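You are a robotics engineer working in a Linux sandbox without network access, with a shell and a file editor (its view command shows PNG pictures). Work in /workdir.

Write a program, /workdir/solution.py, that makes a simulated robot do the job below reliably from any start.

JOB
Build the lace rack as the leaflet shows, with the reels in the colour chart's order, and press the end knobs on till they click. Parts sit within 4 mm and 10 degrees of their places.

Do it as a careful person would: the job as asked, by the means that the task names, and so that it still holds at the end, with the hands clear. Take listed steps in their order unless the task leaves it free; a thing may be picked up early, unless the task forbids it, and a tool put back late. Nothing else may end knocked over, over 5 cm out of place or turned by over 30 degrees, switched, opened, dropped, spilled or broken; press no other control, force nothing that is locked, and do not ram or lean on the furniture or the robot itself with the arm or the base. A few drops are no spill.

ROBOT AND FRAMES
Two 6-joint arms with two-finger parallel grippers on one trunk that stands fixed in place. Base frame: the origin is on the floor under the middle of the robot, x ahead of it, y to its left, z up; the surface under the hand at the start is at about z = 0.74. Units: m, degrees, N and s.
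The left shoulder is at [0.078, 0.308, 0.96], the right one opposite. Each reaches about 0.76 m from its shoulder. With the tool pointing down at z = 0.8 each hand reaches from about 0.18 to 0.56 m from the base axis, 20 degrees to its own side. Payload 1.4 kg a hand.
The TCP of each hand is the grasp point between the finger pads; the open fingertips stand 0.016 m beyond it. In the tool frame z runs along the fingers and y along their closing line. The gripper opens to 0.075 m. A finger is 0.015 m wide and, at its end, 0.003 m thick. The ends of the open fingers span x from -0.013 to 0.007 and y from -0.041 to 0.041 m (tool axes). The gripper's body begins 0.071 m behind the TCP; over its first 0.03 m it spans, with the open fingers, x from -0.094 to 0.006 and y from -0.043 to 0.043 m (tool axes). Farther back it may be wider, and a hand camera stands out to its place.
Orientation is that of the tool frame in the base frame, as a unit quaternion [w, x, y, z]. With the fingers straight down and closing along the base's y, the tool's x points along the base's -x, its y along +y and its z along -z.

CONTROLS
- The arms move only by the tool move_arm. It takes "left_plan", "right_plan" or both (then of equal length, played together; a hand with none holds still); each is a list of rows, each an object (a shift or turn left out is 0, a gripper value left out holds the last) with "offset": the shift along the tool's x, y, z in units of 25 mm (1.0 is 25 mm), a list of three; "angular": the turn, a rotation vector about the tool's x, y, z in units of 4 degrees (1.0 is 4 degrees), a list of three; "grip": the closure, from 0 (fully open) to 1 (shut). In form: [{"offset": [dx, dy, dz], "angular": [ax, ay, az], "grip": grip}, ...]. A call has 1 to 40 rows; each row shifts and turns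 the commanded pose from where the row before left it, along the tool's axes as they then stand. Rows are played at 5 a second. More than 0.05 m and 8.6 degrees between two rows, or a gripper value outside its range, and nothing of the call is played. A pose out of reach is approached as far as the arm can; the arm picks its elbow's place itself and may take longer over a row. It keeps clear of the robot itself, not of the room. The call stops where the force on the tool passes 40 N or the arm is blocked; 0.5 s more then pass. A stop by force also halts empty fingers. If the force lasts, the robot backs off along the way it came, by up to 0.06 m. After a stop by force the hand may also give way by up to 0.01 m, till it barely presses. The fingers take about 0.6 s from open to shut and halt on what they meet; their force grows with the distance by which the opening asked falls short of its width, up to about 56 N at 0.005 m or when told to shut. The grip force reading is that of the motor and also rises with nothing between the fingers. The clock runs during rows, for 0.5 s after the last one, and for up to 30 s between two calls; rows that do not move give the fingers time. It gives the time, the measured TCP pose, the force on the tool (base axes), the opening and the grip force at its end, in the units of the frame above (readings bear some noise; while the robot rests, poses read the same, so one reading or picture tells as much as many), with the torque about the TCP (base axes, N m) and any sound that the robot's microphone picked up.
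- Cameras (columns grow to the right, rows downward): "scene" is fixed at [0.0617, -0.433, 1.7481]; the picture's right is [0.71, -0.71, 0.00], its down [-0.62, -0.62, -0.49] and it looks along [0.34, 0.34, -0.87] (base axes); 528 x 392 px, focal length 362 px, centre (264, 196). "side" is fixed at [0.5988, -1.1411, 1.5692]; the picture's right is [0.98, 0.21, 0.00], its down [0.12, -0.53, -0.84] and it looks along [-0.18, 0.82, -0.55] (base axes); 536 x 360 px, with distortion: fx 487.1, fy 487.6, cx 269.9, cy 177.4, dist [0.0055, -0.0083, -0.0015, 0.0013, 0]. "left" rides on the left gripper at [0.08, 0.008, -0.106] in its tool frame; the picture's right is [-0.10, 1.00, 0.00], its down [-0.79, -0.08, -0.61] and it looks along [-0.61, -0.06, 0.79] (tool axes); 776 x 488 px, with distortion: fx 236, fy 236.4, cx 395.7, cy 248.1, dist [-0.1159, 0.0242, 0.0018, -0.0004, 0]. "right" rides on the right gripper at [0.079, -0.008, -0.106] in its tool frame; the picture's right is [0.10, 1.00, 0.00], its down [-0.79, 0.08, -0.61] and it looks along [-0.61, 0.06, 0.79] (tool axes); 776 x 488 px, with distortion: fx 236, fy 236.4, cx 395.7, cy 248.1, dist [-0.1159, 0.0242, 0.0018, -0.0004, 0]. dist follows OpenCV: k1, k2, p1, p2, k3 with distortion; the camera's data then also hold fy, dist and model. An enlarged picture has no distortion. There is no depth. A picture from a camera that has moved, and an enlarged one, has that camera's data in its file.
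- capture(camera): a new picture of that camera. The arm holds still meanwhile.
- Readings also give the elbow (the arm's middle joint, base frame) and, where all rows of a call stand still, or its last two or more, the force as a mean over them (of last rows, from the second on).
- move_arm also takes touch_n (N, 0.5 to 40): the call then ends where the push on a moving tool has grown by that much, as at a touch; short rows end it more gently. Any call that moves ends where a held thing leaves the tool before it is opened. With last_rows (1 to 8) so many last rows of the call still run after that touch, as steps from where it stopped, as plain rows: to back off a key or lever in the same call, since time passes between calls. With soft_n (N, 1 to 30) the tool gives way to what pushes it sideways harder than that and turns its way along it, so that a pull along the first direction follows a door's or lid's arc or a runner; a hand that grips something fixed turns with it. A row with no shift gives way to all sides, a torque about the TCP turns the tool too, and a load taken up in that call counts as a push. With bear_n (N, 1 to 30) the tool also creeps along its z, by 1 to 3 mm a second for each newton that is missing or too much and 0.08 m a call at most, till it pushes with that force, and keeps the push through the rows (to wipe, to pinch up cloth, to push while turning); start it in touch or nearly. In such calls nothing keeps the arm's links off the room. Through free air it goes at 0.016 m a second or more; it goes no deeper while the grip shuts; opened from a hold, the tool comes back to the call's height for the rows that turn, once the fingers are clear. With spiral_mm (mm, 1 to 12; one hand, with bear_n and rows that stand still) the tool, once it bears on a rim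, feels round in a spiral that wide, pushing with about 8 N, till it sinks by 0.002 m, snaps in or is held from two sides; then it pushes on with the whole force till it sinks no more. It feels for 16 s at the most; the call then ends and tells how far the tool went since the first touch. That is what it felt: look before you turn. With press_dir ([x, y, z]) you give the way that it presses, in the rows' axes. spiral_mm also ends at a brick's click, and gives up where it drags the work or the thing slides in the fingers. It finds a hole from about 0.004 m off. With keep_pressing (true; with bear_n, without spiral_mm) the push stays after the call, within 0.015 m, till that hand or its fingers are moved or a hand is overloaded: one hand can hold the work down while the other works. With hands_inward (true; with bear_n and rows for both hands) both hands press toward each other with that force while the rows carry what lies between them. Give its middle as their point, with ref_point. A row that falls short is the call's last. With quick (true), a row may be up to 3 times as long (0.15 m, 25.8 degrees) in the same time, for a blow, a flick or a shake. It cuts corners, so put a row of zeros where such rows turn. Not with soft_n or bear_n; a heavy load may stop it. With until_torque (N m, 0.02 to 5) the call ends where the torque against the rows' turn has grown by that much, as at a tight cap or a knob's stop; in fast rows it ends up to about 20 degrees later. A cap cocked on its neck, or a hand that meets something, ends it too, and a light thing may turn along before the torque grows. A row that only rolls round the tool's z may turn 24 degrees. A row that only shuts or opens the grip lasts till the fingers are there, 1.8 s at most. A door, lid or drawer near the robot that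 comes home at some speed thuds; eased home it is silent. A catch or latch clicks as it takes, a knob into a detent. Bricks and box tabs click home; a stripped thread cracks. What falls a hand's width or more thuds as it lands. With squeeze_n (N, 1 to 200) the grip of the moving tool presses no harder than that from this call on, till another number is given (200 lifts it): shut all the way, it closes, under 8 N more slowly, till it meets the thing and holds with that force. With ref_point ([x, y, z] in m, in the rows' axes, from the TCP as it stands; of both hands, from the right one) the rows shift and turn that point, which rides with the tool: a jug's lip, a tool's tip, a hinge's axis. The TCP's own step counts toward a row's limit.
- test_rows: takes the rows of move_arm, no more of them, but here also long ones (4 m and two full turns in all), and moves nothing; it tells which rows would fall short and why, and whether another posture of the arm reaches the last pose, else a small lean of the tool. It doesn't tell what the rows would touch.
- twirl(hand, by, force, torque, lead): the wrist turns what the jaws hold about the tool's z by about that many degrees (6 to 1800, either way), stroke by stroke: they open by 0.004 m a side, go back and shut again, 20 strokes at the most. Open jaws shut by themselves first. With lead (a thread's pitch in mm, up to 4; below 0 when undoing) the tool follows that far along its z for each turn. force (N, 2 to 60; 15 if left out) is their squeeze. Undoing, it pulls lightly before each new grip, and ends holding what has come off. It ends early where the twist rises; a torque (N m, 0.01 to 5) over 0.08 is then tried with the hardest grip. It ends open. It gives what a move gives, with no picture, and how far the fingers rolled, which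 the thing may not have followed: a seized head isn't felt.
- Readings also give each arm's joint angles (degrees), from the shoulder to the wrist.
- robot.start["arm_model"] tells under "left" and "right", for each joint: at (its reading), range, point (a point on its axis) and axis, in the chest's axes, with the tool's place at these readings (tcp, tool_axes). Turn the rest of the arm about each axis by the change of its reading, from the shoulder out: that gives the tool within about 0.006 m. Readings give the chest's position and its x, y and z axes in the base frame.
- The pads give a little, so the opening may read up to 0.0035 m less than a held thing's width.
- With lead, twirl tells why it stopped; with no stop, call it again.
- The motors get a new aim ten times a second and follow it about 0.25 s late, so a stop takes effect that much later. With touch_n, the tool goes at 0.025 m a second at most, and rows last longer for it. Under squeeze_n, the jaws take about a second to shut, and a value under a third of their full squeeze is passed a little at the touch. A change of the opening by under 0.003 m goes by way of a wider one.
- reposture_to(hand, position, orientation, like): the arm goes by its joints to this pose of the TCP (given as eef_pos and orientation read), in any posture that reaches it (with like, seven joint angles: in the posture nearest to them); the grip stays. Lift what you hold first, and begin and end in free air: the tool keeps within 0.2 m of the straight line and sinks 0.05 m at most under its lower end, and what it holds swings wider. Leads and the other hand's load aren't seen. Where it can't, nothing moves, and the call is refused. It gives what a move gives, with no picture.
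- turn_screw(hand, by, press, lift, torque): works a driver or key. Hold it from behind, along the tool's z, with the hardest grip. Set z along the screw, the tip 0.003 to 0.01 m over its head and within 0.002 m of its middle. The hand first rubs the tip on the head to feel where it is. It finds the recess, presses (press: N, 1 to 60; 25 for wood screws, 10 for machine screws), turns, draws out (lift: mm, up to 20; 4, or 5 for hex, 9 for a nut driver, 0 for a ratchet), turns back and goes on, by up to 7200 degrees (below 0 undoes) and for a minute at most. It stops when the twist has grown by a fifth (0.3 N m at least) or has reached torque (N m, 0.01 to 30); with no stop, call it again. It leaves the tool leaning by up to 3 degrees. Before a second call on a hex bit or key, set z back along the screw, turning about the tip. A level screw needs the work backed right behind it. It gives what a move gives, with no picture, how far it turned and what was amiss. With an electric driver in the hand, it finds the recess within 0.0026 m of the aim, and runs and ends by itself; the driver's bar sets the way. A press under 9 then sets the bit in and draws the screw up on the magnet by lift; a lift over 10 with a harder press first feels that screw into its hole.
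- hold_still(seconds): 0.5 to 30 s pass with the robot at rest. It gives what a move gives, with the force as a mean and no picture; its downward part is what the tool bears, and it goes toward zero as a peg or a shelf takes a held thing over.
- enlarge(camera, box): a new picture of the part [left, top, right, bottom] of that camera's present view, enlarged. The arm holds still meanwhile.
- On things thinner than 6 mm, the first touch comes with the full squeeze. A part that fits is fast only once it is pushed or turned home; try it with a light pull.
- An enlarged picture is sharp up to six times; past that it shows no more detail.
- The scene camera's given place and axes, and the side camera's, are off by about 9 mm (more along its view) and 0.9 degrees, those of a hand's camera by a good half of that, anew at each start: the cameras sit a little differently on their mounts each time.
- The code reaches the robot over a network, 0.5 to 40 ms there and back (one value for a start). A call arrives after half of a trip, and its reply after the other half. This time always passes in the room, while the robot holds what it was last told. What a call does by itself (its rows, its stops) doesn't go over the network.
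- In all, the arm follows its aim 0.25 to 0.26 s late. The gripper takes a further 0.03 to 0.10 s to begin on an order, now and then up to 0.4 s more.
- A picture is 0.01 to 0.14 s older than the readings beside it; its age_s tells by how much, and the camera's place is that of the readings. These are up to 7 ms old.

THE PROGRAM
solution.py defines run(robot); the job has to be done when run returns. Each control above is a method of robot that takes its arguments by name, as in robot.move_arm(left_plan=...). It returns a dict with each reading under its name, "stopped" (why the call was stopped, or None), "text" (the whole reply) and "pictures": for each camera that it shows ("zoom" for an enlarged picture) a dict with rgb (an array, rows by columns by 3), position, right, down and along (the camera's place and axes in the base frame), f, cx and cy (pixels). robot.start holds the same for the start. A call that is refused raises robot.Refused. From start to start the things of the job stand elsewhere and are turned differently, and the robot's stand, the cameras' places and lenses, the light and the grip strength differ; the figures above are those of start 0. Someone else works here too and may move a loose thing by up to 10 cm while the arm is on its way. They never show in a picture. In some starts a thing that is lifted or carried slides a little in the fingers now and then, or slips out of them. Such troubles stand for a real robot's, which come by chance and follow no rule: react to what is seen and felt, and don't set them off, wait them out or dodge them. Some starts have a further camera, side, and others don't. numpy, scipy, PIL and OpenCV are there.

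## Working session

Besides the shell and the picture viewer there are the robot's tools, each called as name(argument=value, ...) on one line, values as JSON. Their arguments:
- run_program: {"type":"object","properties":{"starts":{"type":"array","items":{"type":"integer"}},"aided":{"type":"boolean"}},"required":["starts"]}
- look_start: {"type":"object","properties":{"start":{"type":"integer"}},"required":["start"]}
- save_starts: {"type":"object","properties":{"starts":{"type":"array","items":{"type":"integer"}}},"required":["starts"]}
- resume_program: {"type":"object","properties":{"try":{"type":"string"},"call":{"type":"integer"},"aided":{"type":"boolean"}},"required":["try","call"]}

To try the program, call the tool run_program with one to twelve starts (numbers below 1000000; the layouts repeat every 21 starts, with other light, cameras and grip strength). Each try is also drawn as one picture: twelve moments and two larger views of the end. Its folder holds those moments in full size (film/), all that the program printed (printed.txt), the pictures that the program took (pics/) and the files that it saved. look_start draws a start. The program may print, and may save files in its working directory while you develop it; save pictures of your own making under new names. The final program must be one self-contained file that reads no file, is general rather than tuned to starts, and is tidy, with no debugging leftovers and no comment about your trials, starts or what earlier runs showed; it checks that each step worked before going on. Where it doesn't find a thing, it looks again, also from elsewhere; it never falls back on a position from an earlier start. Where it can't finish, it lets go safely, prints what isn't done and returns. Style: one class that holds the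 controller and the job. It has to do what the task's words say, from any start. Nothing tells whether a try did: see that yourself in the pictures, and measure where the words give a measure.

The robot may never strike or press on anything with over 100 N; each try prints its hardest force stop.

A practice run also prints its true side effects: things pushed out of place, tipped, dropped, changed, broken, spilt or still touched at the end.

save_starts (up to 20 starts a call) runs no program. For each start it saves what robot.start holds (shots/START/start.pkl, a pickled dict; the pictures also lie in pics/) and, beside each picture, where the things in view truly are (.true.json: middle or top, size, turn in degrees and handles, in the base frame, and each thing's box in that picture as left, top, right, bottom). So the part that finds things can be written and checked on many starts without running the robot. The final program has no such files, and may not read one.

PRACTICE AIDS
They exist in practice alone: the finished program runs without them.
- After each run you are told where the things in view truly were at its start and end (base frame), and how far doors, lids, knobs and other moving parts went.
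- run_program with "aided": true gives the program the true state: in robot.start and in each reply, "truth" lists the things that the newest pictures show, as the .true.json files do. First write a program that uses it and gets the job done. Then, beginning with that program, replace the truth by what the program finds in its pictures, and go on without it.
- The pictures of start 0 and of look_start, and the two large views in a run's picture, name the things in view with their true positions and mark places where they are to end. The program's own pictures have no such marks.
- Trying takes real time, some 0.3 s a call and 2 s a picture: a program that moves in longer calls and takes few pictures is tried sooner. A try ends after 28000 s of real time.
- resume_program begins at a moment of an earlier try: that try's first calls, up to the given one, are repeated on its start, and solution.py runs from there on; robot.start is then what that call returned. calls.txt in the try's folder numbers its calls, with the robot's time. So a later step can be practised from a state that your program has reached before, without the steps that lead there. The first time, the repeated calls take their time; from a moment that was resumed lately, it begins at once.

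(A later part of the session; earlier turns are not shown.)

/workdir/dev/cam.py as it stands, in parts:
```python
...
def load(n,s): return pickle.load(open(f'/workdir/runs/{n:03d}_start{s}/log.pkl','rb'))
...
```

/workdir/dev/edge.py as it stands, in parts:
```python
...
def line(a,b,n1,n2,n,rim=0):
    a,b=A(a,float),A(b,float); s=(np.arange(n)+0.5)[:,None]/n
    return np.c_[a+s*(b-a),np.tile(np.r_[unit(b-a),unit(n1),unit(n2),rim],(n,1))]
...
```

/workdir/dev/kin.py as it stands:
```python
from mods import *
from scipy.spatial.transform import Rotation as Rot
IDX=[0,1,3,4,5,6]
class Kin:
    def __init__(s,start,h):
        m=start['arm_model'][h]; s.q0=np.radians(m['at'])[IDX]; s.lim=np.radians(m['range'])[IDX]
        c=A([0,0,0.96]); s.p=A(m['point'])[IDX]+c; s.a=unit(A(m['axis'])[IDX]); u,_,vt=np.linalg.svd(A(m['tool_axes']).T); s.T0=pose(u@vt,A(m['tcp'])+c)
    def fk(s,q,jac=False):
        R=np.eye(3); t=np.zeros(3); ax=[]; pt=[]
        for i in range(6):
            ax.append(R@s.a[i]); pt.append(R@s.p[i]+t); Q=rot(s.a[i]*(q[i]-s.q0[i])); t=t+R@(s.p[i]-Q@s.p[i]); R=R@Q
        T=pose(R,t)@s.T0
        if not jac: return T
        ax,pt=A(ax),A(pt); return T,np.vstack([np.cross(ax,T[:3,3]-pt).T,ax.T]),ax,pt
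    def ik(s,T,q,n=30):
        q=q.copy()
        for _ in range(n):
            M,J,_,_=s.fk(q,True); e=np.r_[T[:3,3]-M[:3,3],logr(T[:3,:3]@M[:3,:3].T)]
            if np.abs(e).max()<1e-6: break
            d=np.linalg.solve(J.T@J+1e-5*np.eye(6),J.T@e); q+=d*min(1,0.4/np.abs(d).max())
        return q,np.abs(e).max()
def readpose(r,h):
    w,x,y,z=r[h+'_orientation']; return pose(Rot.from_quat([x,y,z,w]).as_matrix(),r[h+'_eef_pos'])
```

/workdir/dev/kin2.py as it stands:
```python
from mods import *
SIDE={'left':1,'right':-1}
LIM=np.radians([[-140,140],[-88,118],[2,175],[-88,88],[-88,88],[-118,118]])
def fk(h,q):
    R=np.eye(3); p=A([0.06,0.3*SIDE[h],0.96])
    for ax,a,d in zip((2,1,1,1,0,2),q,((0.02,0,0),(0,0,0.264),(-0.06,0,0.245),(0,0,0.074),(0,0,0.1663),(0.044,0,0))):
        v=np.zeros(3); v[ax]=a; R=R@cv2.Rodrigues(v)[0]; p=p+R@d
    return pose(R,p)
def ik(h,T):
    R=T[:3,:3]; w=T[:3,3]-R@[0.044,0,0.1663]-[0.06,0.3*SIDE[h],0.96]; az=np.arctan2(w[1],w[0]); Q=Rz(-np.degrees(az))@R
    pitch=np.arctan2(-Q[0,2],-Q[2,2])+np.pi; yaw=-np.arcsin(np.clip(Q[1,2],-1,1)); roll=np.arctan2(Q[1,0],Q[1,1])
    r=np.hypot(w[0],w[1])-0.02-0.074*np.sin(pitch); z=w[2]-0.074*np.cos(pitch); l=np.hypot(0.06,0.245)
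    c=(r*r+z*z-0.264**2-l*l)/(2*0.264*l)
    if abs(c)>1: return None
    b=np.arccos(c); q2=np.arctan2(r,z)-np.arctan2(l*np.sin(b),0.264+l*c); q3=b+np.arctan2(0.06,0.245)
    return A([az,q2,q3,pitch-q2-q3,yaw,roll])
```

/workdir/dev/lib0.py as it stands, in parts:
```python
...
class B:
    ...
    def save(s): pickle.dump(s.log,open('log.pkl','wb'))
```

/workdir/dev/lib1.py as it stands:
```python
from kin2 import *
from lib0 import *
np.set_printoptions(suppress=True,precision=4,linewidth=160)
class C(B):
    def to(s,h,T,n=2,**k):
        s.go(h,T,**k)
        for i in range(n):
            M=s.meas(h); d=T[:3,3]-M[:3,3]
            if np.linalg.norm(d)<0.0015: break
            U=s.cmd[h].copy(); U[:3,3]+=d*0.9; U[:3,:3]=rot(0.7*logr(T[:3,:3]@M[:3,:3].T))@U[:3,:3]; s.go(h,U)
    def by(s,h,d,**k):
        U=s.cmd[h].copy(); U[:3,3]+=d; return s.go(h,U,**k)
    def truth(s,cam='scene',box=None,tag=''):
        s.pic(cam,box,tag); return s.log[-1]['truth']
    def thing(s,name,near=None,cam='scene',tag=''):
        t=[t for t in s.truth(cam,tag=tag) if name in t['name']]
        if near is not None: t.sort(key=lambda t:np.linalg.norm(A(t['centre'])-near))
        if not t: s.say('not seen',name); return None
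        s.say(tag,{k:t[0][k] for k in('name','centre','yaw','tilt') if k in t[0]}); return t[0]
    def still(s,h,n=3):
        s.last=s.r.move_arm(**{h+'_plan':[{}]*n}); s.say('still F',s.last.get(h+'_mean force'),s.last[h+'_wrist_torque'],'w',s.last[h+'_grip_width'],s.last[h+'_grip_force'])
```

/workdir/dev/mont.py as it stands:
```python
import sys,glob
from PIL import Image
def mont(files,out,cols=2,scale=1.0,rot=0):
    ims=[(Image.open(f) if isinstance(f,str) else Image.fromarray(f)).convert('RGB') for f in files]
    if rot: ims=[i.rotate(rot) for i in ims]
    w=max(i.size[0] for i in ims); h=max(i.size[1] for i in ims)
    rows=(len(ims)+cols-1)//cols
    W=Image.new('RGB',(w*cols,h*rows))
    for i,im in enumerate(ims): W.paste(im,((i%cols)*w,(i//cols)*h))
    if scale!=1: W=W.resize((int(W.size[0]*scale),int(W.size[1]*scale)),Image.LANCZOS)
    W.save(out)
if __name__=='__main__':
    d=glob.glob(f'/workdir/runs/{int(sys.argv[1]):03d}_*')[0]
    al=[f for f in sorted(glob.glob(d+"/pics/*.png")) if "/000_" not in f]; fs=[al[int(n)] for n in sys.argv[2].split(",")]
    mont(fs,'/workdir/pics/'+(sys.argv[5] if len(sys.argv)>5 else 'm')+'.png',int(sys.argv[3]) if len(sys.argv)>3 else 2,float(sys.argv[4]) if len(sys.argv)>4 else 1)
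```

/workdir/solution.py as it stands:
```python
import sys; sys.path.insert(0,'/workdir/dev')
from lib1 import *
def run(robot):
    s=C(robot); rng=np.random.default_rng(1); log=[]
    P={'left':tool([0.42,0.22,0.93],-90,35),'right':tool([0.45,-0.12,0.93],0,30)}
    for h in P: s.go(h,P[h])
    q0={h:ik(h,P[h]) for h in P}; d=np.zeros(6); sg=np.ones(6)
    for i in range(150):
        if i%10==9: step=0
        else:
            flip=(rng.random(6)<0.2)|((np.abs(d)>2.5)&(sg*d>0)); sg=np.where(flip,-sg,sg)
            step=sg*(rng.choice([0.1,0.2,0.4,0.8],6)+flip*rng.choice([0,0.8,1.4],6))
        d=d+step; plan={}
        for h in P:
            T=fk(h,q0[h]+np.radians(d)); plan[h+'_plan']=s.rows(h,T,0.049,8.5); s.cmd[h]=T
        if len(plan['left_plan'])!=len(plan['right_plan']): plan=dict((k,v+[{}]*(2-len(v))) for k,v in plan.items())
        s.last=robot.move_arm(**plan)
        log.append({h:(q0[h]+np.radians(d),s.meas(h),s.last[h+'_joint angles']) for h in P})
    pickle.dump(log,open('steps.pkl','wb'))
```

run_program(starts=[3,12])

```text
start 3: the program ran to its end; ended at 119 s after 152 calls; force stops 0; side effects: none; picture: runs/013_start3/film.png
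truly, at the start (base frame, m): rack base middle [0.43, 0.093, 0.757], turned -91.0 degrees; stepped upright middle [0.413, 0.52, 0.824], turned -96.0 degrees; brass rod middle [0.372, 0.302, 0.764], turned -15.0 degrees; lace reel middle [0.502, -0.168, 0.776], turned 0.0 degrees; lace reel middle [0.523, -0.276, 0.776], turned 0.0 degrees; lace reel middle [0.325, -0.201, 0.776], turned 0.0 degrees; lace reel middle [0.346, -0.309, 0.776], turned 0.0 degrees; brass rod middle [0.427, 0.288, 0.764], turned 166.0 degrees; lace reel middle [0.336, -0.255, 0.776], turned 0.0 degrees; lace reel middle [0.404, -0.131, 0.776], turned 0.0 degrees; lace reel middle [0.424, -0.239, 0.776], turned 0.0 degrees; lace reel middle [0.434, -0.293, 0.776], turned 0.0 degrees; brass rod middle [0.479, 0.274, 0.764], turned -15.0 degrees; lace reel middle [0.315, -0.147, 0.776], turned 0.0 degrees; lace reel middle [0.513, -0.222, 0.776], turned 0.0 degrees; lace reel middle [0.414, -0.185, 0.776], turned 0.0 degrees
truly, at the end (base frame, m): rack base middle [0.43, 0.093, 0.757], turned -91.0 degrees; stepped upright middle [0.413, 0.52, 0.824], turned -96.0 degrees; brass rod middle [0.372, 0.302, 0.764], turned -15.0 degrees; lace reel middle [0.502, -0.168, 0.776], turned 0.0 degrees; lace reel middle [0.523, -0.276, 0.776], turned 0.0 degrees; lace reel middle [0.325, -0.201, 0.776], turned 0.0 degrees; lace reel middle [0.346, -0.309, 0.776], turned 0.0 degrees; brass rod middle [0.427, 0.288, 0.764], turned 166.0 degrees; lace reel middle [0.336, -0.255, 0.776], turned 0.0 degrees; lace reel middle [0.404, -0.131, 0.776], turned 0.0 degrees; lace reel middle [0.424, -0.239, 0.776], turned 0.0 degrees; lace reel middle [0.434, -0.293, 0.776], turned 0.0 degrees; brass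 rod middle [0.479, 0.274, 0.764], turned -15.0 degrees; lace reel middle [0.315, -0.147, 0.776], turned 0.0 degrees; lace reel middle [0.513, -0.222, 0.776], turned 0.0 degrees; lace reel middle [0.414, -0.185, 0.776], turned 0.0 degrees

start 12: the program ran to its end; ended at 118 s after 152 calls; force stops 0; side effects: none; picture: runs/013_start12/film.png
truly, at the start (base frame, m): rack base middle [0.537, 0.052, 0.757], turned 5.0 degrees; stepped upright middle [0.488, 0.554, 0.824], turned -70.0 degrees; brass rod middle [0.583, 0.363, 0.764], turned 8.0 degrees; lace reel middle [0.575, -0.213, 0.776], turned 90.0 degrees; lace reel middle [0.612, -0.317, 0.776], turned 90.0 degrees; lace reel middle [0.405, -0.274, 0.776], turned 90.0 degrees; lace reel middle [0.443, -0.378, 0.776], turned 90.0 degrees; brass rod middle [0.639, 0.371, 0.764], turned -172.0 degrees; lace reel middle [0.424, -0.326, 0.776], turned 90.0 degrees; lace reel middle [0.472, -0.192, 0.776], turned 90.0 degrees; lace reel middle [0.509, -0.296, 0.776], turned 90.0 degrees; lace reel middle [0.527, -0.347, 0.776], turned 90.0 degrees; brass rod middle [0.692, 0.378, 0.764], turned 8.0 degrees; lace reel middle [0.387, -0.223, 0.776], turned 90.0 degrees; lace reel middle [0.593, -0.265, 0.776], turned 90.0 degrees; lace reel middle [0.49, -0.244, 0.776], turned 90.0 degrees
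truly, at the end (base frame, m): rack base middle [0.537, 0.052, 0.757], turned 5.0 degrees; stepped upright middle [0.488, 0.554, 0.824], turned -70.0 degrees; brass rod middle [0.583, 0.363, 0.764], turned 8.0 degrees; lace reel middle [0.575, -0.213, 0.776], turned 90.0 degrees; lace reel middle [0.612, -0.317, 0.776], turned 90.0 degrees; lace reel middle [0.405, -0.274, 0.776], turned 90.0 degrees; lace reel middle [0.443, -0.378, 0.776], turned 90.0 degrees; brass rod middle [0.639, 0.371, 0.764], turned -172.0 degrees; lace reel middle [0.424, -0.326, 0.776], turned 90.0 degrees; lace reel middle [0.472, -0.192, 0.776], turned 90.0 degrees; lace reel middle [0.509, -0.296, 0.776], turned 90.0 degrees; lace reel middle [0.527, -0.347, 0.776], turned 90.0 degrees; brass rod middle [0.692, 0.378, 0.764], turned 8.0 degrees; lace reel middle [0.387, -0.223, 0.776], turned 90.0 degrees; lace reel middle [0.593, -0.265, 0.776], turned 90.0 degrees; lace reel middle [0.49, -0.244, 0.776], turned 90.0 degrees
```

```bash
cd /workdir/dev; cat > m17.py <<'E'
from lib1 import *
import matplotlib; matplotlib.use('Agg'); import matplotlib.pyplot as plt
fig,ax=plt.subplots(6,2,figsize=(18,14))
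for k,(s,h) in enumerate(((3,'left'),(12,'right'))):
    L=pickle.load(open(f'../runs/013_start{s}/steps.pkl','rb')); qc=np.degrees([l[h][0] for l in L]); qm=np.degrees([ik(h,l[h][1]) for l in L])
    for j in range(6):
        m=qc[:,j].mean(); ax[j,k].plot(qc[:90,j]-m,'.-',lw=.5); ax[j,k].plot(qm[:90,j]-m,'.-',lw=.5); ax[j,k].grid()
plt.tight_layout(); plt.savefig('../pics/m.png',dpi=90)
E
python3 m17.py
```

```text
Traceback (most recent call last):
  File "/workdir/dev/m17.py", line 2, in <module>
    import matplotlib; matplotlib.use('Agg'); import matplotlib.pyplot as plt
    ^^^^^^^^^^^^^^^^^
ModuleNotFoundError: No module named 'matplotlib'
```

```bash
cd /workdir/dev; cat > m17.py <<'E'
from lib1 import *
im=np.full((6*200,1600,3),255,np.uint8)
for k,(s,h) in enumerate(((3,'left'),(12,'right'))):
    L=pickle.load(open(f'../runs/013_start{s}/steps.pkl','rb')); qc=np.degrees([l[h][0] for l in L]); qm=np.degrees([ik(h,l[h][1]) for l in L])
    for j in range(6):
        m=qc[:78,j].mean()
        for g in range(-3,4): cv2.line(im,(k*800,j*200+100+g*28),(k*800+790,j*200+100+g*28),(220,220,220),1)
        for q,c in((qc,(0,0,255)),(qm,(255,0,0))):
            P=np.c_[k*800+10+np.arange(78)*10,j*200+100-(q[:78,j]-m)*28].astype(np.int32); cv2.polylines(im,[P],False,c,1,cv2.LINE_AA)
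            for p in P: cv2.circle(im,tuple(p),2,c,-1)
save(im)
E
python3 m17.py
```

```text
(no output)
```

View /workdir/pics/m.png

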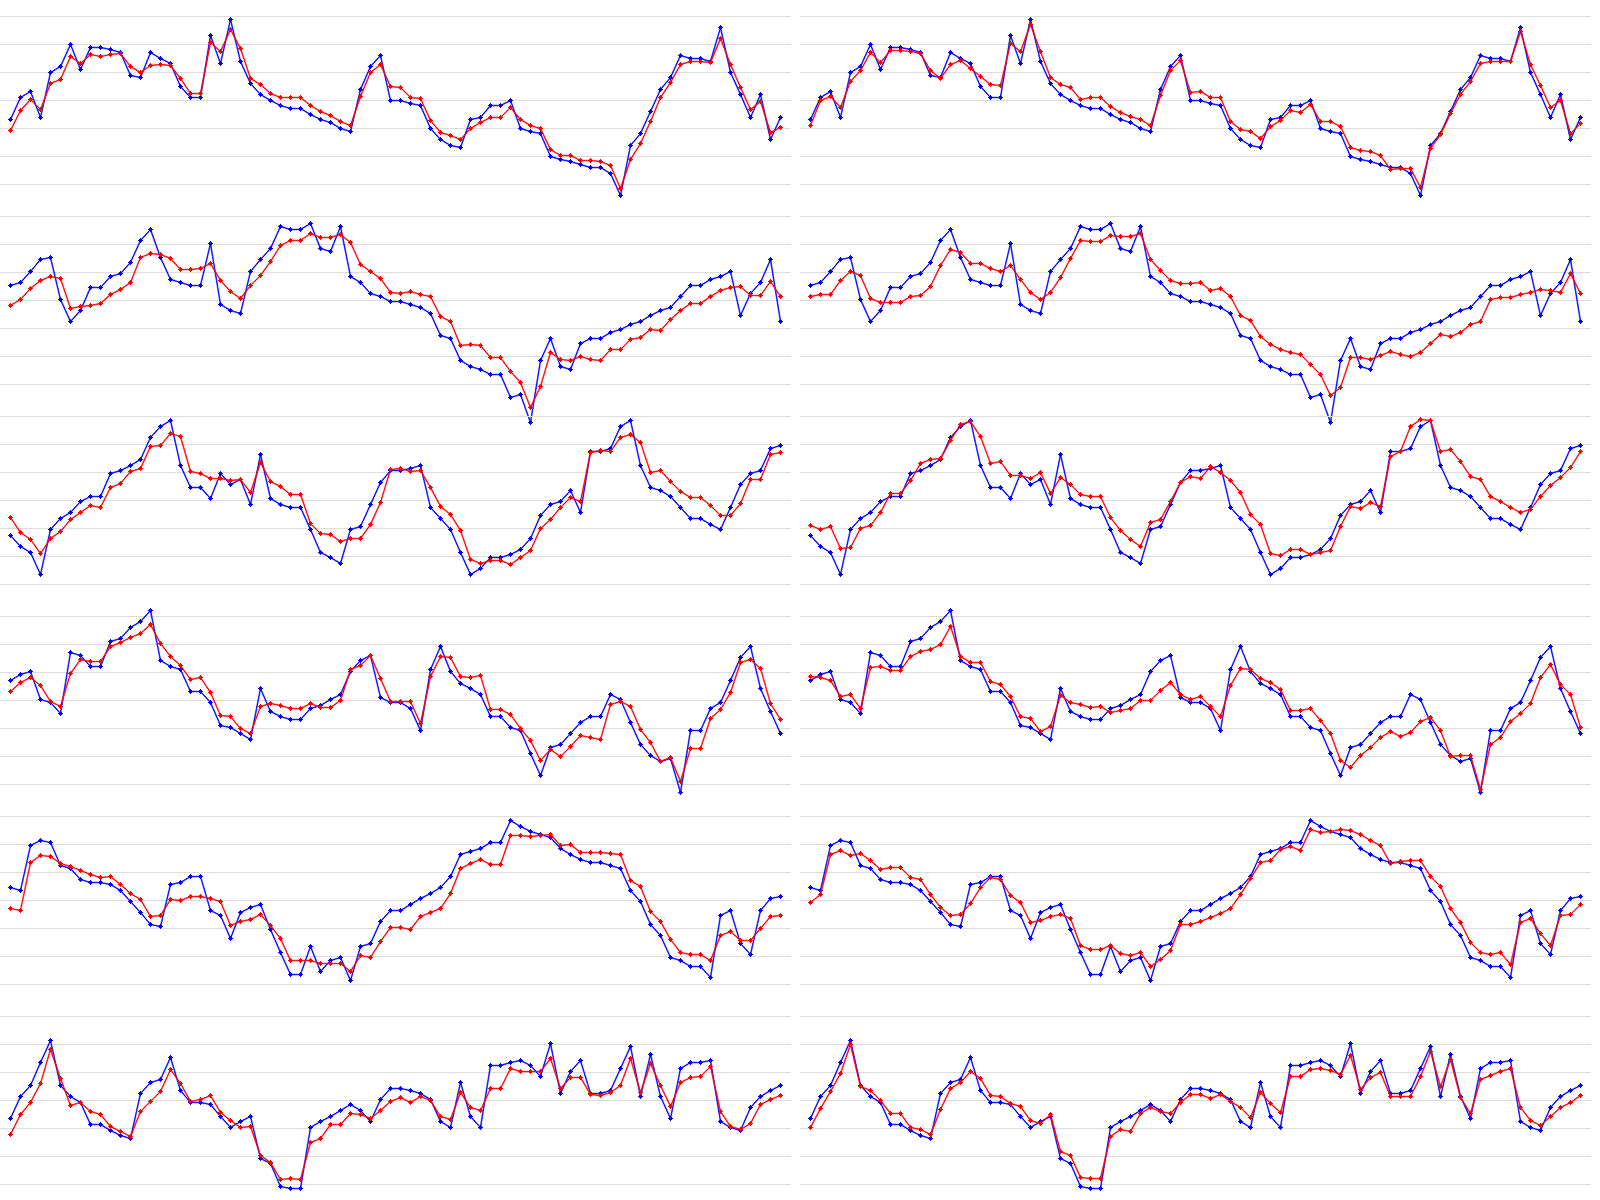

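```bash
cd /workdir/dev; cat > m18.py <<'E'
from lib1 import *
for s in(3,12):
  for h in('left','right'):
    L=pickle.load(open(f'../runs/013_start{s}/steps.pkl','rb')); qc=np.degrees([l[h][0] for l in L]); qm=np.degrees([ik(h,l[h][1]) for l in L]); qr=A([l[h][2] for l in L])[:,[0,1,3,4,5,6]]
    out=[]
    for j in range(6):
        f=lambda x:np.clip(qm[:-1,j],qc[1:,j]-x[0]-x[1],qc[1:,j]-x[0]+x[1])-qm[1:,j]
        r=least_squares(f,[0,0.3]); small=np.abs(np.diff(qm,axis=0)).max(1)<0.5
        out.append('%5.2f %4.2f (%.2f %.2f)'%(*r.x,r.fun.std(),r.fun[small].std()))
    print(s,h,' | '.join(out)); 
    d=qm-qr*[-1,1,1,1,-1,-1]; d2=qm-qr; print('    reading vs ik',np.minimum(d.std(0),d2.std(0)).round(3), qm[5].round(1),qr[5])
E
python3 m18.py
```

```text
3 left  0.05 0.31 (0.08 0.07) | -0.08 0.65 (0.16 0.15) | -0.06 0.51 (0.18 0.19) | -0.02 0.37 (0.20 0.16) |  0.12 0.52 (0.12 0.12) |  0.16 0.35 (0.16 0.16)
    reading vs ik [0.04  0.057 0.071 0.073 0.053 0.072] [-1.6 20.7 92.4 63.4 36.2 87.8] [  1.6  20.8  92.3  63.4  53.8 -87.9]
3 right  0.01 0.22 (0.08 0.08) | -0.12 0.76 (0.14 0.11) | -0.10 0.51 (0.16 0.15) | -0.01 0.47 (0.19 0.16) |  0.12 0.38 (0.14 0.13) |  0.01 0.26 (0.11 0.11)
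    reading vs ik [0.039 0.05  0.079 0.084 0.065 0.055] [29.4 20.6 93.7 37.5 14.7 26.2] [ 29.4  20.6  93.7  37.5 104.7  26.1]
12 left  0.11 0.32 (0.11 0.07) |  0.03 0.70 (0.19 0.11) | -0.20 0.45 (0.21 0.16) |  0.04 0.30 (0.20 0.17) |  0.15 0.44 (0.12 0.11) |  0.17 0.34 (0.19 0.17)
    reading vs ik [0.039 0.057 0.071 0.073 0.052 0.079] [-1.4 20.9 92.5 63.7 36.4 88.2] [  1.4  20.8  92.6  63.6  53.7 -88.1]
12 right -0.05 0.25 (0.10 0.09) | -0.02 0.74 (0.14 0.10) | -0.28 0.53 (0.21 0.12) |  0.12 0.45 (0.20 0.15) | -0.04 0.41 (0.15 0.18) |  0.04 0.27 (0.13 0.12)
    reading vs ik [0.04  0.055 0.08  0.085 0.064 0.056] [29.5 20.5 93.8 37.6 15.  25.9] [ 29.5  20.6  93.7  37.7 105.   25.9]
```

```bash
cd /workdir
grep -v "^from\|^import" dev/m11.py | head -14 | cut -c1-260; echo ----; grep -v "^from\|^import" dev/m12.py | head -14 | cut -c1-260; python3 -c "
import pickle; st=pickle.load(open('shots/3/start.pkl','rb')); print([k for k in st]); p=st['pictures']['left']; print({k:v for k,v in p.items() if k!='rgb'})"
```

```text
np.set_printoptions(suppress=True,linewidth=200)
L=load(5,3)
def place(T0,x): return T0@se(x)
# rod: x from head end(-) to tip(+), origin at middle
def rod(s,eye):
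    r,hl,dome,ch,hr=s; a=-0.0655; h=a+hl; b=0.0655
    return np.vstack([flank(h+0.002,r,b-ch,r,eye,30),flank(a+dome,hr,h,hr,eye,6),ring(h,hr,(1,0),(0,1),32),ring(a+dome,hr,(-1,0.3),(0,1),32,rim=1),ring(b,r-ch,(1,0),(1,1),16,rim=1),ring(b-ch,r,(0,1),(1,1),16,rim=1),ring(h,r,(1,0),(1,0),12)])
s0=[0.004,0.015,0.002,0.001,0.010]
p=L[10]['pic']; C=campose(p); C=C@se([-0.0019,-0.0048,0.0048,0.0005,-0.0079,-0.066])
def ray(p,uv):
    d=cv2.undistortPoints(A(uv,float).reshape(-1,1,2),K(p),D(p)).reshape(-1,2); return unit(np.c_[d,np.ones(len(d))])
def onplane(p,C,uv,z): d=ray(p,uv)@C[:3,:3].T; return C[:3,3]+d*((z-C[2,3])/d[:,2])[:,None]
views=[];x0=list(s0);sig=[0.0005,0.002,0.002,0.0005,1e-5]
for i,(tip,head) in enumerate([((182,8),(613,117)),((206,214),(529,279)),((221,330),(482,373))]):
----
np.set_printoptions(suppress=True,linewidth=200)
L=load(5,3)
def place(T0,x): return T0@se(x)
# rod: x from head end(-) to tip(+), origin at middle
def rod(s,eye):
    r,hl,dome,ch,hr=s; a=-0.0655; h=a+hl; b=0.0655
    return np.vstack([flank(h+0.002,r,b-ch,r,eye,30),flank(a+dome,hr,h,hr,eye,6),ring(h,hr,(1,0),(0,1),32),ring(a+dome,hr,(-1,0.3),(0,1),32,rim=1),ring(b,r-ch,(1,0),(1,1),16,rim=1),ring(b-ch,r,(0,1),(1,1),16,rim=1),ring(h,r,(1,0),(1,0),12)])
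s0=[0.004,0.015,0.002,0.001,0.010]
p=L[10]['pic']; C=campose(p); C=C@inv(se([-0.0019,-0.0048,0.0048,0.0005,-0.0079,0.066]))
def ray(p,uv):
    d=cv2.undistortPoints(A(uv,float).reshape(-1,1,2),K(p),D(p)).reshape(-1,2); return unit(np.c_[d,np.ones(len(d))])
def onplane(p,C,uv,z): d=ray(p,uv)@C[:3,:3].T; return C[:3,3]+d*((z-C[2,3])/d[:,2])[:,None]
views=[];x0=list(s0);sig=[0.0005,0.002,0.002,0.0005,1e-5]
for i,(tip,head) in enumerate([((182,8),(613,117)),((206,214),(529,279)),((221,330),(482,373))]):
['stopped', 'text', 't', 'left_eef_pos', 'left_orientation', 'left_force', 'left_wrist_torque', 'left_grip_width', 'left_grip_force', 'left_joint angles', 'left_elbow', 'right_eef_pos', 'right_orientation', 'right_force', 'right_wrist_torque', 'right_grip_width', 'right_grip_force', 'right_joint angles', 'right_elbow', 'chest position', 'chest axes', 'pictures', 'arm_model']
{'position': array([0.2283, 0.1384, 1.0659]), 'right': array([0.1021, 0.9947, 0.0031]), 'down': array([ 0.7817, -0.0822,  0.6182]), 'along': array([ 0.6152, -0.0607, -0.786 ]), 'f': 236.0, 'cx': 395.7, 'cy': 248.1, 'fy': 236.4, 'dist': array([-0.1159,  0.0242,  0.0018, -0.0004,  0.    ]), 'model': 'radial', 'age_s': 0.123}
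```

```bash
mkdir -p /workdir/dev/src; cd /workdir/dev/src; cat > 10_geom.py <<'E'
"""Builds the lace rack with two soft arms and their hand cameras.

One Kalman filter holds the errors of the arms and cameras and the pose of every part. Parts are found
by colour and measured by fitting their edges. Each part is measured against its place, in one picture,
just before it goes in, and is looked at again afterwards.

The rack's own axes: x runs along the rods to their tips, y toward the high step, z up.
"""
from types import SimpleNamespace

import cv2
import numpy as np
from scipy.optimize import linear_sum_assignment
from scipy.sparse import coo_matrix
from scipy.sparse.csgraph import dijkstra
from scipy.spatial import ConvexHull

MM, DEG = 0.001, np.pi / 180
X, Y, Z = np.eye(3)
inv, norm = np.linalg.inv, np.linalg.norm
TABLE = 0.74

# The rack, as the leaflet and the colour chart show it: rods from low to high, reels from the upright out.
CHART = (('red', 'orange', 'yellow', 'green'), ('teal', 'blue', 'purple', 'pink'), ('black', 'white', 'brown', 'grey'))
REELS = [colour for row in CHART for colour in row]
RODS = ['low rod', 'middle rod', 'high rod']
KNOBS = ['first knob', 'second knob', 'third knob']
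PLATE, WALL, SLOT = 12 * MM, 34 * MM, -47.7 * MM
HOLES = np.array([[0, -75, 68], [0, 0, 103], [0, 75, 138]]) * MM
BOARD_HALF, ROD_HALF, HEAD, REEL_HALF, KNOB_HALF = np.array([14, 65.5, 15, 8.5, 13.5]) * MM

# The arms: each joint's axis and the link that follows it, its range, stiffness and lag from friction.
SIDE = {'left': 1, 'right': -1}
AXES = (Z, Y, Y, Y, X, Z)
LINKS = np.array([[20, 0, 0], [0, 0, 264], [-60, 0, 245], [0, 0, 74], [0, 0, 166.3], [44, 0, 0]]) * MM
LOWEST, HIGHEST = np.array([[-100, -60, 24, -84, -84, -114], [100, 110, 160, 84, 84, 114]]) * DEG
STIFFNESS = np.array([80, 80, 80, 10, 10, 10.])
LAG = np.array([0.28, 0.72, 0.5, 0.42, 0.45, 0.31]) * DEG
OPEN = 75 * MM


class Trouble(Exception):
    """A step did not work."""


# ---------------------------------------------------------------- poses and kinematics

def unit(v):
    return v / np.maximum(norm(v, axis=-1, keepdims=True), 1e-12)


def pose(place=(0, 0, 0), turn=(0, 0, 0)):
    """The 4 x 4 pose with this place and this rotation vector or matrix."""
    turn = np.asarray(turn, float)
    out = np.eye(4)
    out[:3, :3] = turn if turn.ndim == 2 else cv2.Rodrigues(turn)[0]
    out[:3, 3] = place
    return out


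def spin(axis, degrees):
    return pose(turn=axis * degrees * DEG)


def nudge(step):
    return pose(step[:3], step[3:])


def gap(a, b):
    """The shift and turn, in a's axes, that take pose a to pose b."""
    step = inv(a) @ b
    return np.r_[step[:3, 3], cv2.Rodrigues(step[:3, :3])[0].ravel()]


def apply(frame, points):
    return points @ frame[:3, :3].T + frame[:3, 3]


def skew(v):
    return np.array([[0, -v[2], v[1]], [v[2], 0, -v[0]], [-v[1], v[0], 0]])


def seen_from(child):
    """The matrix that turns a small motion of a frame into that of a child fixed in it."""
    back = child[:3, :3].T
    out = np.zeros((6, 6))
    out[:3, :3] = out[3:, 3:] = back
    out[:3, 3:] = -back @ skew(child[:3, 3])
    return out


def heading(frame):
    """The direction of a frame's x axis on the table, in degrees."""
    return np.arctan2(frame[1, 0], frame[0, 0]) / DEG


def downward(place, yaw=0, tilt=0):
    """The tool pointing down, and by tilt toward the direction yaw, with its camera trailing."""
    return pose(place) @ spin(Z, yaw) @ spin(Y, 180 - tilt)


def spread(shift, turn):
    """Standard deviations of a pose, given in mm and degrees."""
    return np.r_[np.broadcast_to(shift, 3) * MM, np.broadcast_to(turn, 3) * DEG]


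def forward(hand, joints):
    """The tool's pose, and how it moves in its own axes with each joint."""
    turn, place = np.eye(3), np.array([0.06, 0.3 * SIDE[hand], 0.96])
    axes, pivots = np.zeros((2, 6, 3))
    for i in range(6):
        axes[i], pivots[i] = turn @ AXES[i], place
        turn = turn @ cv2.Rodrigues(AXES[i] * joints[i])[0]
        place = place + turn @ LINKS[i]
    return pose(place, turn), np.c_[np.cross(axes, place - pivots) @ turn, axes @ turn].T


def inverse(hand, tool):
    """The joint angles for a tool pose; the elbow comes out straight where the pose is too far."""
    x, y, z = apply(tool, -LINKS[4] - LINKS[5]) - [0.06, 0.3 * SIDE[hand], 0.96]
    azimuth = np.arctan2(y, x)
    turn = cv2.Rodrigues(-Z * azimuth)[0] @ tool[:3, :3]
    pitch = np.arctan2(-turn[0, 2], -turn[2, 2]) + np.pi
    out, up = np.hypot(x, y) - LINKS[0, 0] - LINKS[3, 2] * np.sin(pitch), z - LINKS[3, 2] * np.cos(pitch)
    upper, fore = norm(LINKS[1]), norm(LINKS[2])
    bend = np.arccos(np.clip((out ** 2 + up ** 2 - upper ** 2 - fore ** 2) / (2 * upper * fore), -1, 1))
    shoulder = np.arctan2(out, up) - np.arctan2(fore * np.sin(bend), upper + fore * np.cos(bend))
    elbow = bend + np.arctan2(-LINKS[2, 0], LINKS[2, 2])
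    return np.array([azimuth, shoulder, elbow, pitch - shoulder - elbow,
                     -np.arcsin(np.clip(turn[1, 2], -1, 1)), np.arctan2(turn[1, 0], turn[1, 1])])


def leeway(joints):
    """The degrees left to the nearest end of a joint's range."""
    return np.minimum(joints - LOWEST, HIGHEST - joints).min() / DEG


def eased(count):
    """Fractions of a way that start and end gently."""
    return np.sin(np.arange(1, count + 1) / count * np.pi / 2) ** 2


# ---------------------------------------------------------------- shapes (sizes in mm)
# An edge sample is a row: place, tangent, the normals of its two faces, and 1 if it only shows as an outline.
# A solid is a convex body, given by its planes.

def straight(a, b, one, other, count, outline=1):
    a, b = np.asarray(a, float), np.asarray(b, float)
    along = (np.arange(count)[:, None] + 0.5) / count
    return np.c_[(a + along * (b - a)) * MM, np.tile(np.r_[unit(b - a), unit(one), unit(other), outline], (count, 1))]


def circle(x, radius, one, other, count=24, outline=1, at=(0, 0, 0)):
    """A ring round the x axis; the faces' normals are given as (axial, radial)."""
    angle = np.arange(count) * 2 * np.pi / count
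    out = np.c_[0 * angle, np.cos(angle), np.sin(angle)]
    faces = [unit(axial * X + radial * out) for axial, radial in (one, other)]
    return np.c_[(x * X + radius * out) * MM + at, np.cross(X, out), faces[0], faces[1], np.full(count, outline)]


def flanks(start, end, radius, count, eye):
    """The two outlines of a cylinder round the x axis."""
    distance = max(np.hypot(eye[1], eye[2]) / MM, 1e-6)
    angles = np.arctan2(eye[2], eye[1]) + np.array([1, -1]) * np.arccos(min(radius / distance, 1))
    rows = []
    for angle in angles:
        out = np.array([0, np.cos(angle), np.sin(angle)])
        face = unit(eye) if distance > 1.2 * radius else -unit(eye)
        rows.append(straight(start * X + radius * out, end * X + radius * out, face, face, count, 0))
    return np.vstack(rows)


def solid(points):
    planes = np.unique(ConvexHull(np.asarray(points) * MM).equations.round(5), axis=0)
    return np.resize(planes, (18, 4))


def box(xs, ys, zs):
    return solid([(x, y, z) for x in xs for y in ys for z in zs])


def drum(start, end, radius):
    angles = np.arange(12) * np.pi / 6
    return solid([(x, radius * np.cos(a), radius * np.sin(a)) for x in (start, end) for a in angles])


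def lattice(xs, ys, zs):
    return np.stack(np.meshgrid(xs, ys, zs, indexing='ij'), -1).reshape(-1, 3) * MM


def hoops(xs, radius, count=8):
    return np.vstack([circle(x, radius, (1, 0), (1, 0), count)[:, :3] for x in xs])


def shape(edges, solids, skin, cylinders=(), weight=0.0, middle=(0, 0, 0)):
    """A part's model: edge samples, solids, points on its skin, cylinders, weight in N, centre of mass."""
    return SimpleNamespace(edges=np.vstack(edges), solids=np.array(solids), skin=skin, cylinders=cylinders,
                           weight=weight, middle=np.array(middle) * MM)


def base_shape():
    slot, edges, solids = SLOT / MM, [], [box((-92.5, 92.5), (-128, 128), (0, 12))]
    for side in (1, -1):
        for out, along, half, length, count in ((side * X, Y, 92.5, 124, 24), (side * Y, X, 128, 88, 18)):
            for inset, z, one, other in ((2, 12, Z, Z + out), (0, 10, Z + out, out), (0, 2, out, out - Z),
                                         (2, 0, out - Z, -Z)):
                mid = out * (half - inset) + z * Z
                edges.append(straight(mid - length * along, mid + length * along, one, other, count))
        out, end = side * X, side * Y
        for half, z, one, other, outline, length in ((26.2, 34, out, Z, 1, 124), (26.2, 12, out, out, 0, 124),
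                                                     (14.5, 32, Z - out, -out, 1, 112),
                                                     (16.5, 34, Z, Z - out, 1, 112)):
            x = slot + side * half
            edges.append(straight((x, -length, z), (x, length, z), one, other, 20, outline))
        edges += [straight((slot - 26, side * 125, 34), (slot + 26, side * 125, 34), end, Z, 6),
                  straight((slot - 26, side * 125, 12), (slot + 26, side * 125, 12), end, end, 6, 0),
                  straight((slot - 14, side * 113.5, 32), (slot + 14, side * 113.5, 32), Z - end, -end, 4)]
        edges += [straight((slot + side * 26.2, k * 125, 12), (slot + side * 26.2, k * 125, 34), out, k * Y, 4)
                  for k in (1, -1)]
        solids += [box((slot + side * 14.5, slot + side * 26.2), (-125, 125), (0, 34)),
                   box((slot - 15, slot + 15), (side * 113.5, side * 125), (0, 34))]
    rim = np.vstack([lattice((-92.5, 92.5), np.linspace(-128, 128, 14), [0]),
                     lattice(np.linspace(-74, 74, 9), (-128, 128), [0])])
    return shape(edges, solids, rim)


def upright_shape():
    def corner(y, z, start):
        return [(y + 20 * np.cos(a), z + 20 * np.sin(a)) for a in np.linspace(start, start - 90, 4) * DEG]

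    outline = ([(-112.5, 0)] + corner(-92.5, 78, 180) + [(-37.5, 98)] + corner(-17.5, 113, 180) + [(37.5, 133)]
               + corner(57.5, 148, 180) + corner(92.5, 148, 90) + [(112.5, 0), (-112.5, 0)])
    edges = []
    for side in (1, -1):
        for (y0, z0), (y1, z1) in zip(outline, outline[1:]):
            edges.append(straight((side * 14, y0, z0), (side * 14, y1, z1), side * X, np.array([0, z0 - z1, y1 - y0]),
                                  int(np.hypot(y1 - y0, z1 - z0) / 7) + 1))
        edges += [circle(side * 14, 5.5, (side, 0), (side, 0), 16, 0, hole) for hole in HOLES]
    steps = ([(-112.5, 0), (-37.5, 0), (-37.5, 98)] + corner(-92.5, 78, 180),
             [(-37.5, 0), (37.5, 0), (37.5, 133)] + corner(-17.5, 113, 180),
             [(37.5, 0), (112.5, 0)] + corner(57.5, 148, 180) + corner(92.5, 148, 90))
    solids = [solid([(x, y, z) for x in (-14, 14) for y, z in step]) for step in steps]
    return shape(edges, solids, lattice((-14, 14), np.linspace(-112.5, 112.5, 12), (0, 45, 90)), (), 4.3, (0, 13, 70))


def rod_shape():
    neck = (HEAD - ROD_HALF) / MM
    edges = [circle(neck, 10, (1, 0), (0, 1)), circle(-63.5, 10, (-1, 1), (0, 1)), circle(-65.5, 8, (-1, 0), (-1, 1)),
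             circle(64.5, 4, (0, 1), (1, 1), 20), circle(65.5, 3, (1, 1), (1, 0), 20)]
    return shape(edges, [drum(-65.5, neck, 10), drum(neck, 65.5, 4)],
                 np.vstack([hoops((-65, neck), 10), hoops(np.linspace(-40, 65, 8), 4, 4)]),
                 [(-63, neck, 10, 5), (neck + 2, 64, 4, 24)], 0.9, (-26, 0, 0))


def reel_shape():
    half, edges = REEL_HALF / MM, []
    for side in (1, -1):
        face = (side, 0)
        edges += [circle(side * half, 28, face, (0, 1), 48), circle(side * (half - 1.4), 28, (-side, 0), (0, 1), 48),
                  circle(side * half, 13, face, face, 20, 0), circle(side * half, 6.8, face, (0, -1), 16)]
    return shape(edges, [drum(-half, half, 27.5)], hoops((-half, half), 28, 12), [(1.5 - half, half - 1.5, 26.8, 8)], 0.3)


def knob_shape():
    half = KNOB_HALF / MM
    edges = [circle(half, 12, (1, 0), (0, 1), 32), circle(5 - half, 12, (-1, 1), (0, 1), 32),
             circle(-half, 7.5, (-1, 0), (-1, 1), 24)]
    return shape(edges, [drum(2 - half, half, 12)], hoops((-half, half), 12), [(6 - half, half, 12, 8)], 0.1)


def finger_shape(width):
    """The fingers' outline as their own camera sees it, with the solids of the whole gripper."""
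    edges, solids, skin, face = [], [box((-96, 12), (-62, 62), (-300, -56))], [], X - Z
    inner = ((16, -12, 2), (-11, -30, 6.4), (-38, -47, 18), (-66, -90, 27))
    for side in (1, -1):
        def at(x, y, z):
            return x, side * (width / MM / 2 + y), z

        for a, b, count in (((6, 0.3, 16), (6, 2, 16), 4), ((6, 2, 14.5), (6.2, 6.4, -10.6), 12),
                            ((6.2, 6.4, -10.6), (6, 18.9, -40), 16), ((-12.2, 0, 14), (-23, 0, 0), 6),
                            ((-23, 0, 0), (-32.2, 0, -15), 8), ((-32.2, 0, -15), (-44.3, 0.7, -35), 10)):
            edges.append(straight(at(*a), at(*b), face, face, count, 0))
        for pair in zip(inner, inner[1:]):
            solids.append(solid([at(x, y, z) for z, far, thick in pair for x in (6, far) for y in (0, thick)]))
        for z in np.linspace(16, -66, 10):
            far, thick = (np.interp(-z, [-row[0] for row in inner], [row[k] for row in inner]) for k in (1, 2))
            skin += [at(x, y, z) for x in np.linspace(6, far, 4) for y in (0, thick)]
    body = lattice(np.linspace(-94, 6, 6), np.linspace(-43, 43, 5), (-71, -101))
    camera = np.vstack([lattice((66, 94), (-20, 0, 20), (-120, -92)), lattice((25, 45), [0], [-104])])
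    wrist = hoops((-190, -150, -120), 52, 10)[:, [1, 2, 0]] - LINKS[5]
    return shape(edges, solids, np.vstack([np.array(skin) * MM, body, camera, wrist]))


SHAPES = {'base': base_shape(), 'upright': upright_shape(), **dict.fromkeys(RODS, rod_shape()),
          **dict.fromkeys(REELS, reel_shape()), **dict.fromkeys(KNOBS, knob_shape())}


def moved(solids, frame):
    """The solids of a body that stands at this pose."""
    return solids @ inv(frame)


def distance(points, solids):
    """How far each point lies outside the nearest solid, at the least."""
    return (solids[..., :3] @ points.T + solids[..., 3:]).max(1).min(0)


def hidden(points, eye, solids):
    """Which points have a solid between them and the eye."""
    start = solids[..., :3] @ points.T + solids[..., 3:]
    rate = (solids[..., :3] @ eye + solids[..., 3])[..., None] - start
    cut = -start / np.where(np.abs(rate) < 1e-12, 1e-12, rate)
    enter, leave = np.where(rate < 0, cut, 0).max(1), np.where(rate < 0, 1, cut).min(1)
    return (np.minimum(leave, 1) > np.maximum(enter, 0)).any(0)


# ---------------------------------------------------------------- pictures

def project(view, points):
    """The pixels of points in the camera's axes; points out of the view go to (-1, -1)."""
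    depth = np.maximum(points[..., 2], 0.01)
    x, y = points[..., 0] / depth, points[..., 1] / depth
    k1, k2, p1, p2, k3 = view.dist
    square = np.minimum(x * x + y * y, 6)
    gain = 1 + square * (k1 + square * (k2 + square * k3))
    u = view.fx * (x * gain + 2 * p1 * x * y + p2 * (square + 2 * x * x)) + view.cx
    v = view.fy * (y * gain + 2 * p2 * x * y + p1 * (square + 2 * y * y)) + view.cy
    height, width = view.rgb.shape[:2]
    inside = (points[..., 2] > 0.02) & (square < 5) & (u > 2) & (u < width - 3) & (v > 2) & (v < height - 3)
    return np.where(inside[..., None], np.stack([u, v], -1), -1)


def steps_across(view, pixels, normals, reach):
    """For each pixel the four strongest colour steps along its normal: their offsets and weights."""
    stride = 2.0 ** max(-1, np.ceil(np.log2(reach / 24)))
    if stride not in view.blurred:
        view.blurred[stride] = cv2.GaussianBlur(np.sqrt(view.rgb.astype(np.float32) + 8), (0, 0), max(0.7, stride))
    offsets = np.arange(-reach - 2 * stride, reach + 2.1 * stride, stride)
    across = pixels[:, None] + offsets[:, None] * normals[:, None]
    profile = 0
    for aside in (-3 * stride, 0, 3 * stride):
        grid = (across + aside * (normals[:, None, ::-1] * [1, -1])).astype(np.float32)
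        profile = profile + cv2.remap(view.blurred[stride], grid[..., 0], grid[..., 1], cv2.INTER_LINEAR,
                                      borderMode=cv2.BORDER_REPLICATE) / 3
    slope = norm(profile[:, 4:] - profile[:, :-4], axis=2) / 2
    peaks = np.where((slope[:, 1:-1] > slope[:, :-2]) & (slope[:, 1:-1] >= slope[:, 2:]), slope[:, 1:-1], 0)
    rows, best = np.arange(len(pixels))[:, None], np.argsort(-peaks, 1)[:, :4]
    before, top, after = (slope[rows, best + k] for k in range(3))
    fine = np.clip(0.5 * (before - after) / np.minimum(before - 2 * top + after, -1e-6), -0.5, 0.5)
    strength = peaks[rows, best]
    weights = strength ** 2 / (strength ** 2 + 0.15 ** 2) * np.sqrt(strength / (strength[:, :1] + 1e-6))
    return offsets[best + 3] + stride * fine, weights


def fit_steps(rates, offsets, weights, centre, start, widths):
    """Robust least squares: rates @ z meets one offset of each row, with z a unit normal about centre."""
    z = start
    for width in widths:
        likely = weights * np.exp(-0.5 * ((offsets - (rates @ z)[:, None]) / width) ** 2)
        share = likely / (likely.sum(1, keepdims=True) + 0.1) / (2 * width) ** 2
        information = rates.T @ (rates * share.sum(1)[:, None])
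        z = np.linalg.solve(information + np.eye(6), rates.T @ (share * offsets).sum(1) + centre)
    return SimpleNamespace(z=z, information=information, support=likely.max(1),
                           score=likely.max(1).sum() - 0.5 * np.sum((z - centre) ** 2))


def fit_edges(view, model, placed, prior, solids, rng):
    """Moves a model, placed in the camera's axes with this covariance, onto the picture's edges."""
    root, z, reach = np.linalg.cholesky(prior), np.zeros(6), None
    own = model.solids + [0, 0, 0, 0.7 * MM]
    for _ in range(8):
        frame = placed @ nudge(root @ z)
        eye = inv(frame)[:3, 3]
        edges = np.vstack([model.edges] + [flanks(*cylinder, eye) for cylinder in model.cylinders])
        sight = eye - edges[:, :3]
        one, other = (edges[:, 6:9] * sight).sum(1) > 0, (edges[:, 9:12] * sight).sum(1) > 0
        edges = edges[(one | other) & ((edges[:, 12] == 0) | (one != other))]
        points = apply(frame, edges[:, :3])
        pixels, ahead = project(view, points), project(view, points + 1e-5 * edges[:, 3:6] @ frame[:3, :3].T)
        shown = (pixels[:, 0] > 0) & (ahead[:, 0] > 0)
        if solids is not None:
            shown &= ~hidden(edges[:, :3], eye, own) & ~hidden(points, np.zeros(3), solids)
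        if shown.sum() < 10:
            return None
        edges, points, pixels = edges[shown], points[shown], pixels[shown]
        normals = unit(ahead[shown] - pixels)[:, ::-1] * [1, -1]
        pull = np.stack([((project(view, points + 1e-6 * axis) - pixels) * normals).sum(1) * 1e6
                         for axis in frame[:3, :3].T], 1).clip(-1e5, 1e5)
        rates = np.c_[pull, np.cross(edges[:, :3], pull)] @ root
        finest = max(0.6, 0.15 * MM * view.fx / np.median(points[:, 2]))
        starts = [np.zeros(6)]
        if reach is None:
            reach = np.clip(3 * np.percentile(norm(rates, axis=1), 80), 8 * finest, 90)
            trials = rng.normal(size=(500, 6)) * rng.uniform(0.3, 1.4, (500, 1))
            offsets, weights = steps_across(view, pixels, normals, reach)
            misses = offsets[::2] - (trials @ rates[::2].T)[..., None]
            starts += list(trials[np.argsort(-(weights[::2] / (1 + (8 * misses / reach) ** 2)).max(2).sum(1))[:6]])
        else:
            offsets, weights = steps_across(view, pixels, normals, reach)
        widths = np.geomspace(max(reach / 5, 1.4 * finest), max(reach / 16, finest), 7)
        fit = max((fit_steps(rates, offsets, weights, -z, start, widths) for start in starts), key=lambda f: f.score)
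        z = z + fit.z
        if reach <= 4 * finest:
            break
        reach = max(reach / 2.5, 4 * finest)
    back = inv(root)
    return SimpleNamespace(pose=placed @ nudge(root @ z), information=back.T @ fit.information @ back, pull=back.T @ z,
                           surprise=norm(z), support=fit.support.mean(), count=len(pixels), pixels=pixels,
                           supports=fit.support)


E
cat > 20_belief.py <<'E'
class LaceRack:
    """The controller and the job."""

    # Each arm's share of the filter, with how far off it may be at first.
    ERRORS = {'joints': np.array([1.2, 1.2, 1.2, 3, 3, 3]) * DEG, 'sag': np.array([0, 0.02, 0.03, 0.06, 0.06, 0]),
              'stand': np.full(3, 3 * MM), 'tool': spread((2, 2, 4), 0.5), 'wobble': spread(1.2, 0.3),
              'camera': spread((4, 4, 7), 0.5)}

    def __init__(self, robot):
        self.robot, self.rng = robot, np.random.default_rng(0)
        self.slots, sizes = {}, []
        shares = [((hand, kind), size) for hand in SIDE for kind, size in self.ERRORS.items()]
        for key, size in shares + [(name, np.zeros(6)) for name in SHAPES]:
            self.slots[key] = slice(len(sizes), len(sizes) + len(size))
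            sizes += list(size)
        self.state, self.cover = np.zeros(len(sizes)), np.diag(np.square(sizes))
        self.parent, self.local, self.arms = {}, {}, {}
        for hand in SIDE:
            tool, picture = self.read_tool(robot.start, hand), robot.start['pictures'][hand]
            self.arms[hand] = SimpleNamespace(
                joints=inverse(hand, tool), command=tool, width=OPEN, held=None, sense=np.zeros(6),
                lead=np.array([-LAG, LAG]), push=np.zeros(6), mount=inv(tool) @ self.read_camera(picture),
                lens=self.make_view(hand, picture))
        self.done = []

    # ------------------------------------------------------------ what is where

    @staticmethod
    def read_tool(reply, hand):
        w, *axis = unit(np.array(reply[hand + '_orientation'], float))
        return pose(reply[hand + '_eef_pos'], np.eye(3) + 2 * w * skew(axis) + 2 * skew(axis) @ skew(axis))

    @staticmethod
    def read_camera(picture):
        left, _, right = np.linalg.svd(np.array([picture['right'], picture['down'], picture['along']]).T)
        return pose(picture['position'], left @ right)

    def error(self, hand, kind):
        return self.state[self.slots[hand, kind]]

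    def chain(self, name):
        """The true pose of a hand, of (hand, 'camera') or of a part, and how it moves with the filter's state."""
        if name is None:
            return np.eye(4), np.zeros((6, len(self.state)))
        if name in SIDE:
            joints = self.arms[name].joints
            lever = self.levers(name, joints)
            flange, motion = forward(name, joints + self.error(name, 'joints') + lever * self.error(name, 'sag'))
            rates = np.zeros((6, len(self.state)))
            rates[:, self.slots[name, 'joints']], rates[:, self.slots[name, 'sag']] = motion, motion * lever
            rates[:3, self.slots[name, 'stand']] = flange[:3, :3].T
            rates[:, self.slots[name, 'tool']] = rates[:, self.slots[name, 'wobble']] = np.eye(6)
            tool = nudge(self.error(name, 'tool') + self.error(name, 'wobble'))
            return pose(self.error(name, 'stand')) @ flange @ tool, rates
        parent, local = (self.parent[name], self.local[name]) if name in SHAPES else (name[0], self.arms[name[0]].mount)
        frame, rates = self.chain(parent)
        local = local @ nudge(self.state[self.slots[name]])
        rates = seen_from(local) @ rates
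        rates[:, self.slots[name]] = np.eye(6)
        return frame @ local, rates

    @staticmethod
    def levers(hand, joints):
        tool, motion = forward(hand, joints)
        return tool[2, :3] @ motion[:3]

    def where(self, name, seen_by=None):
        return inv(self.chain(seen_by)[0]) @ self.chain(name)[0]

    def joints_for(self, hand, tool):
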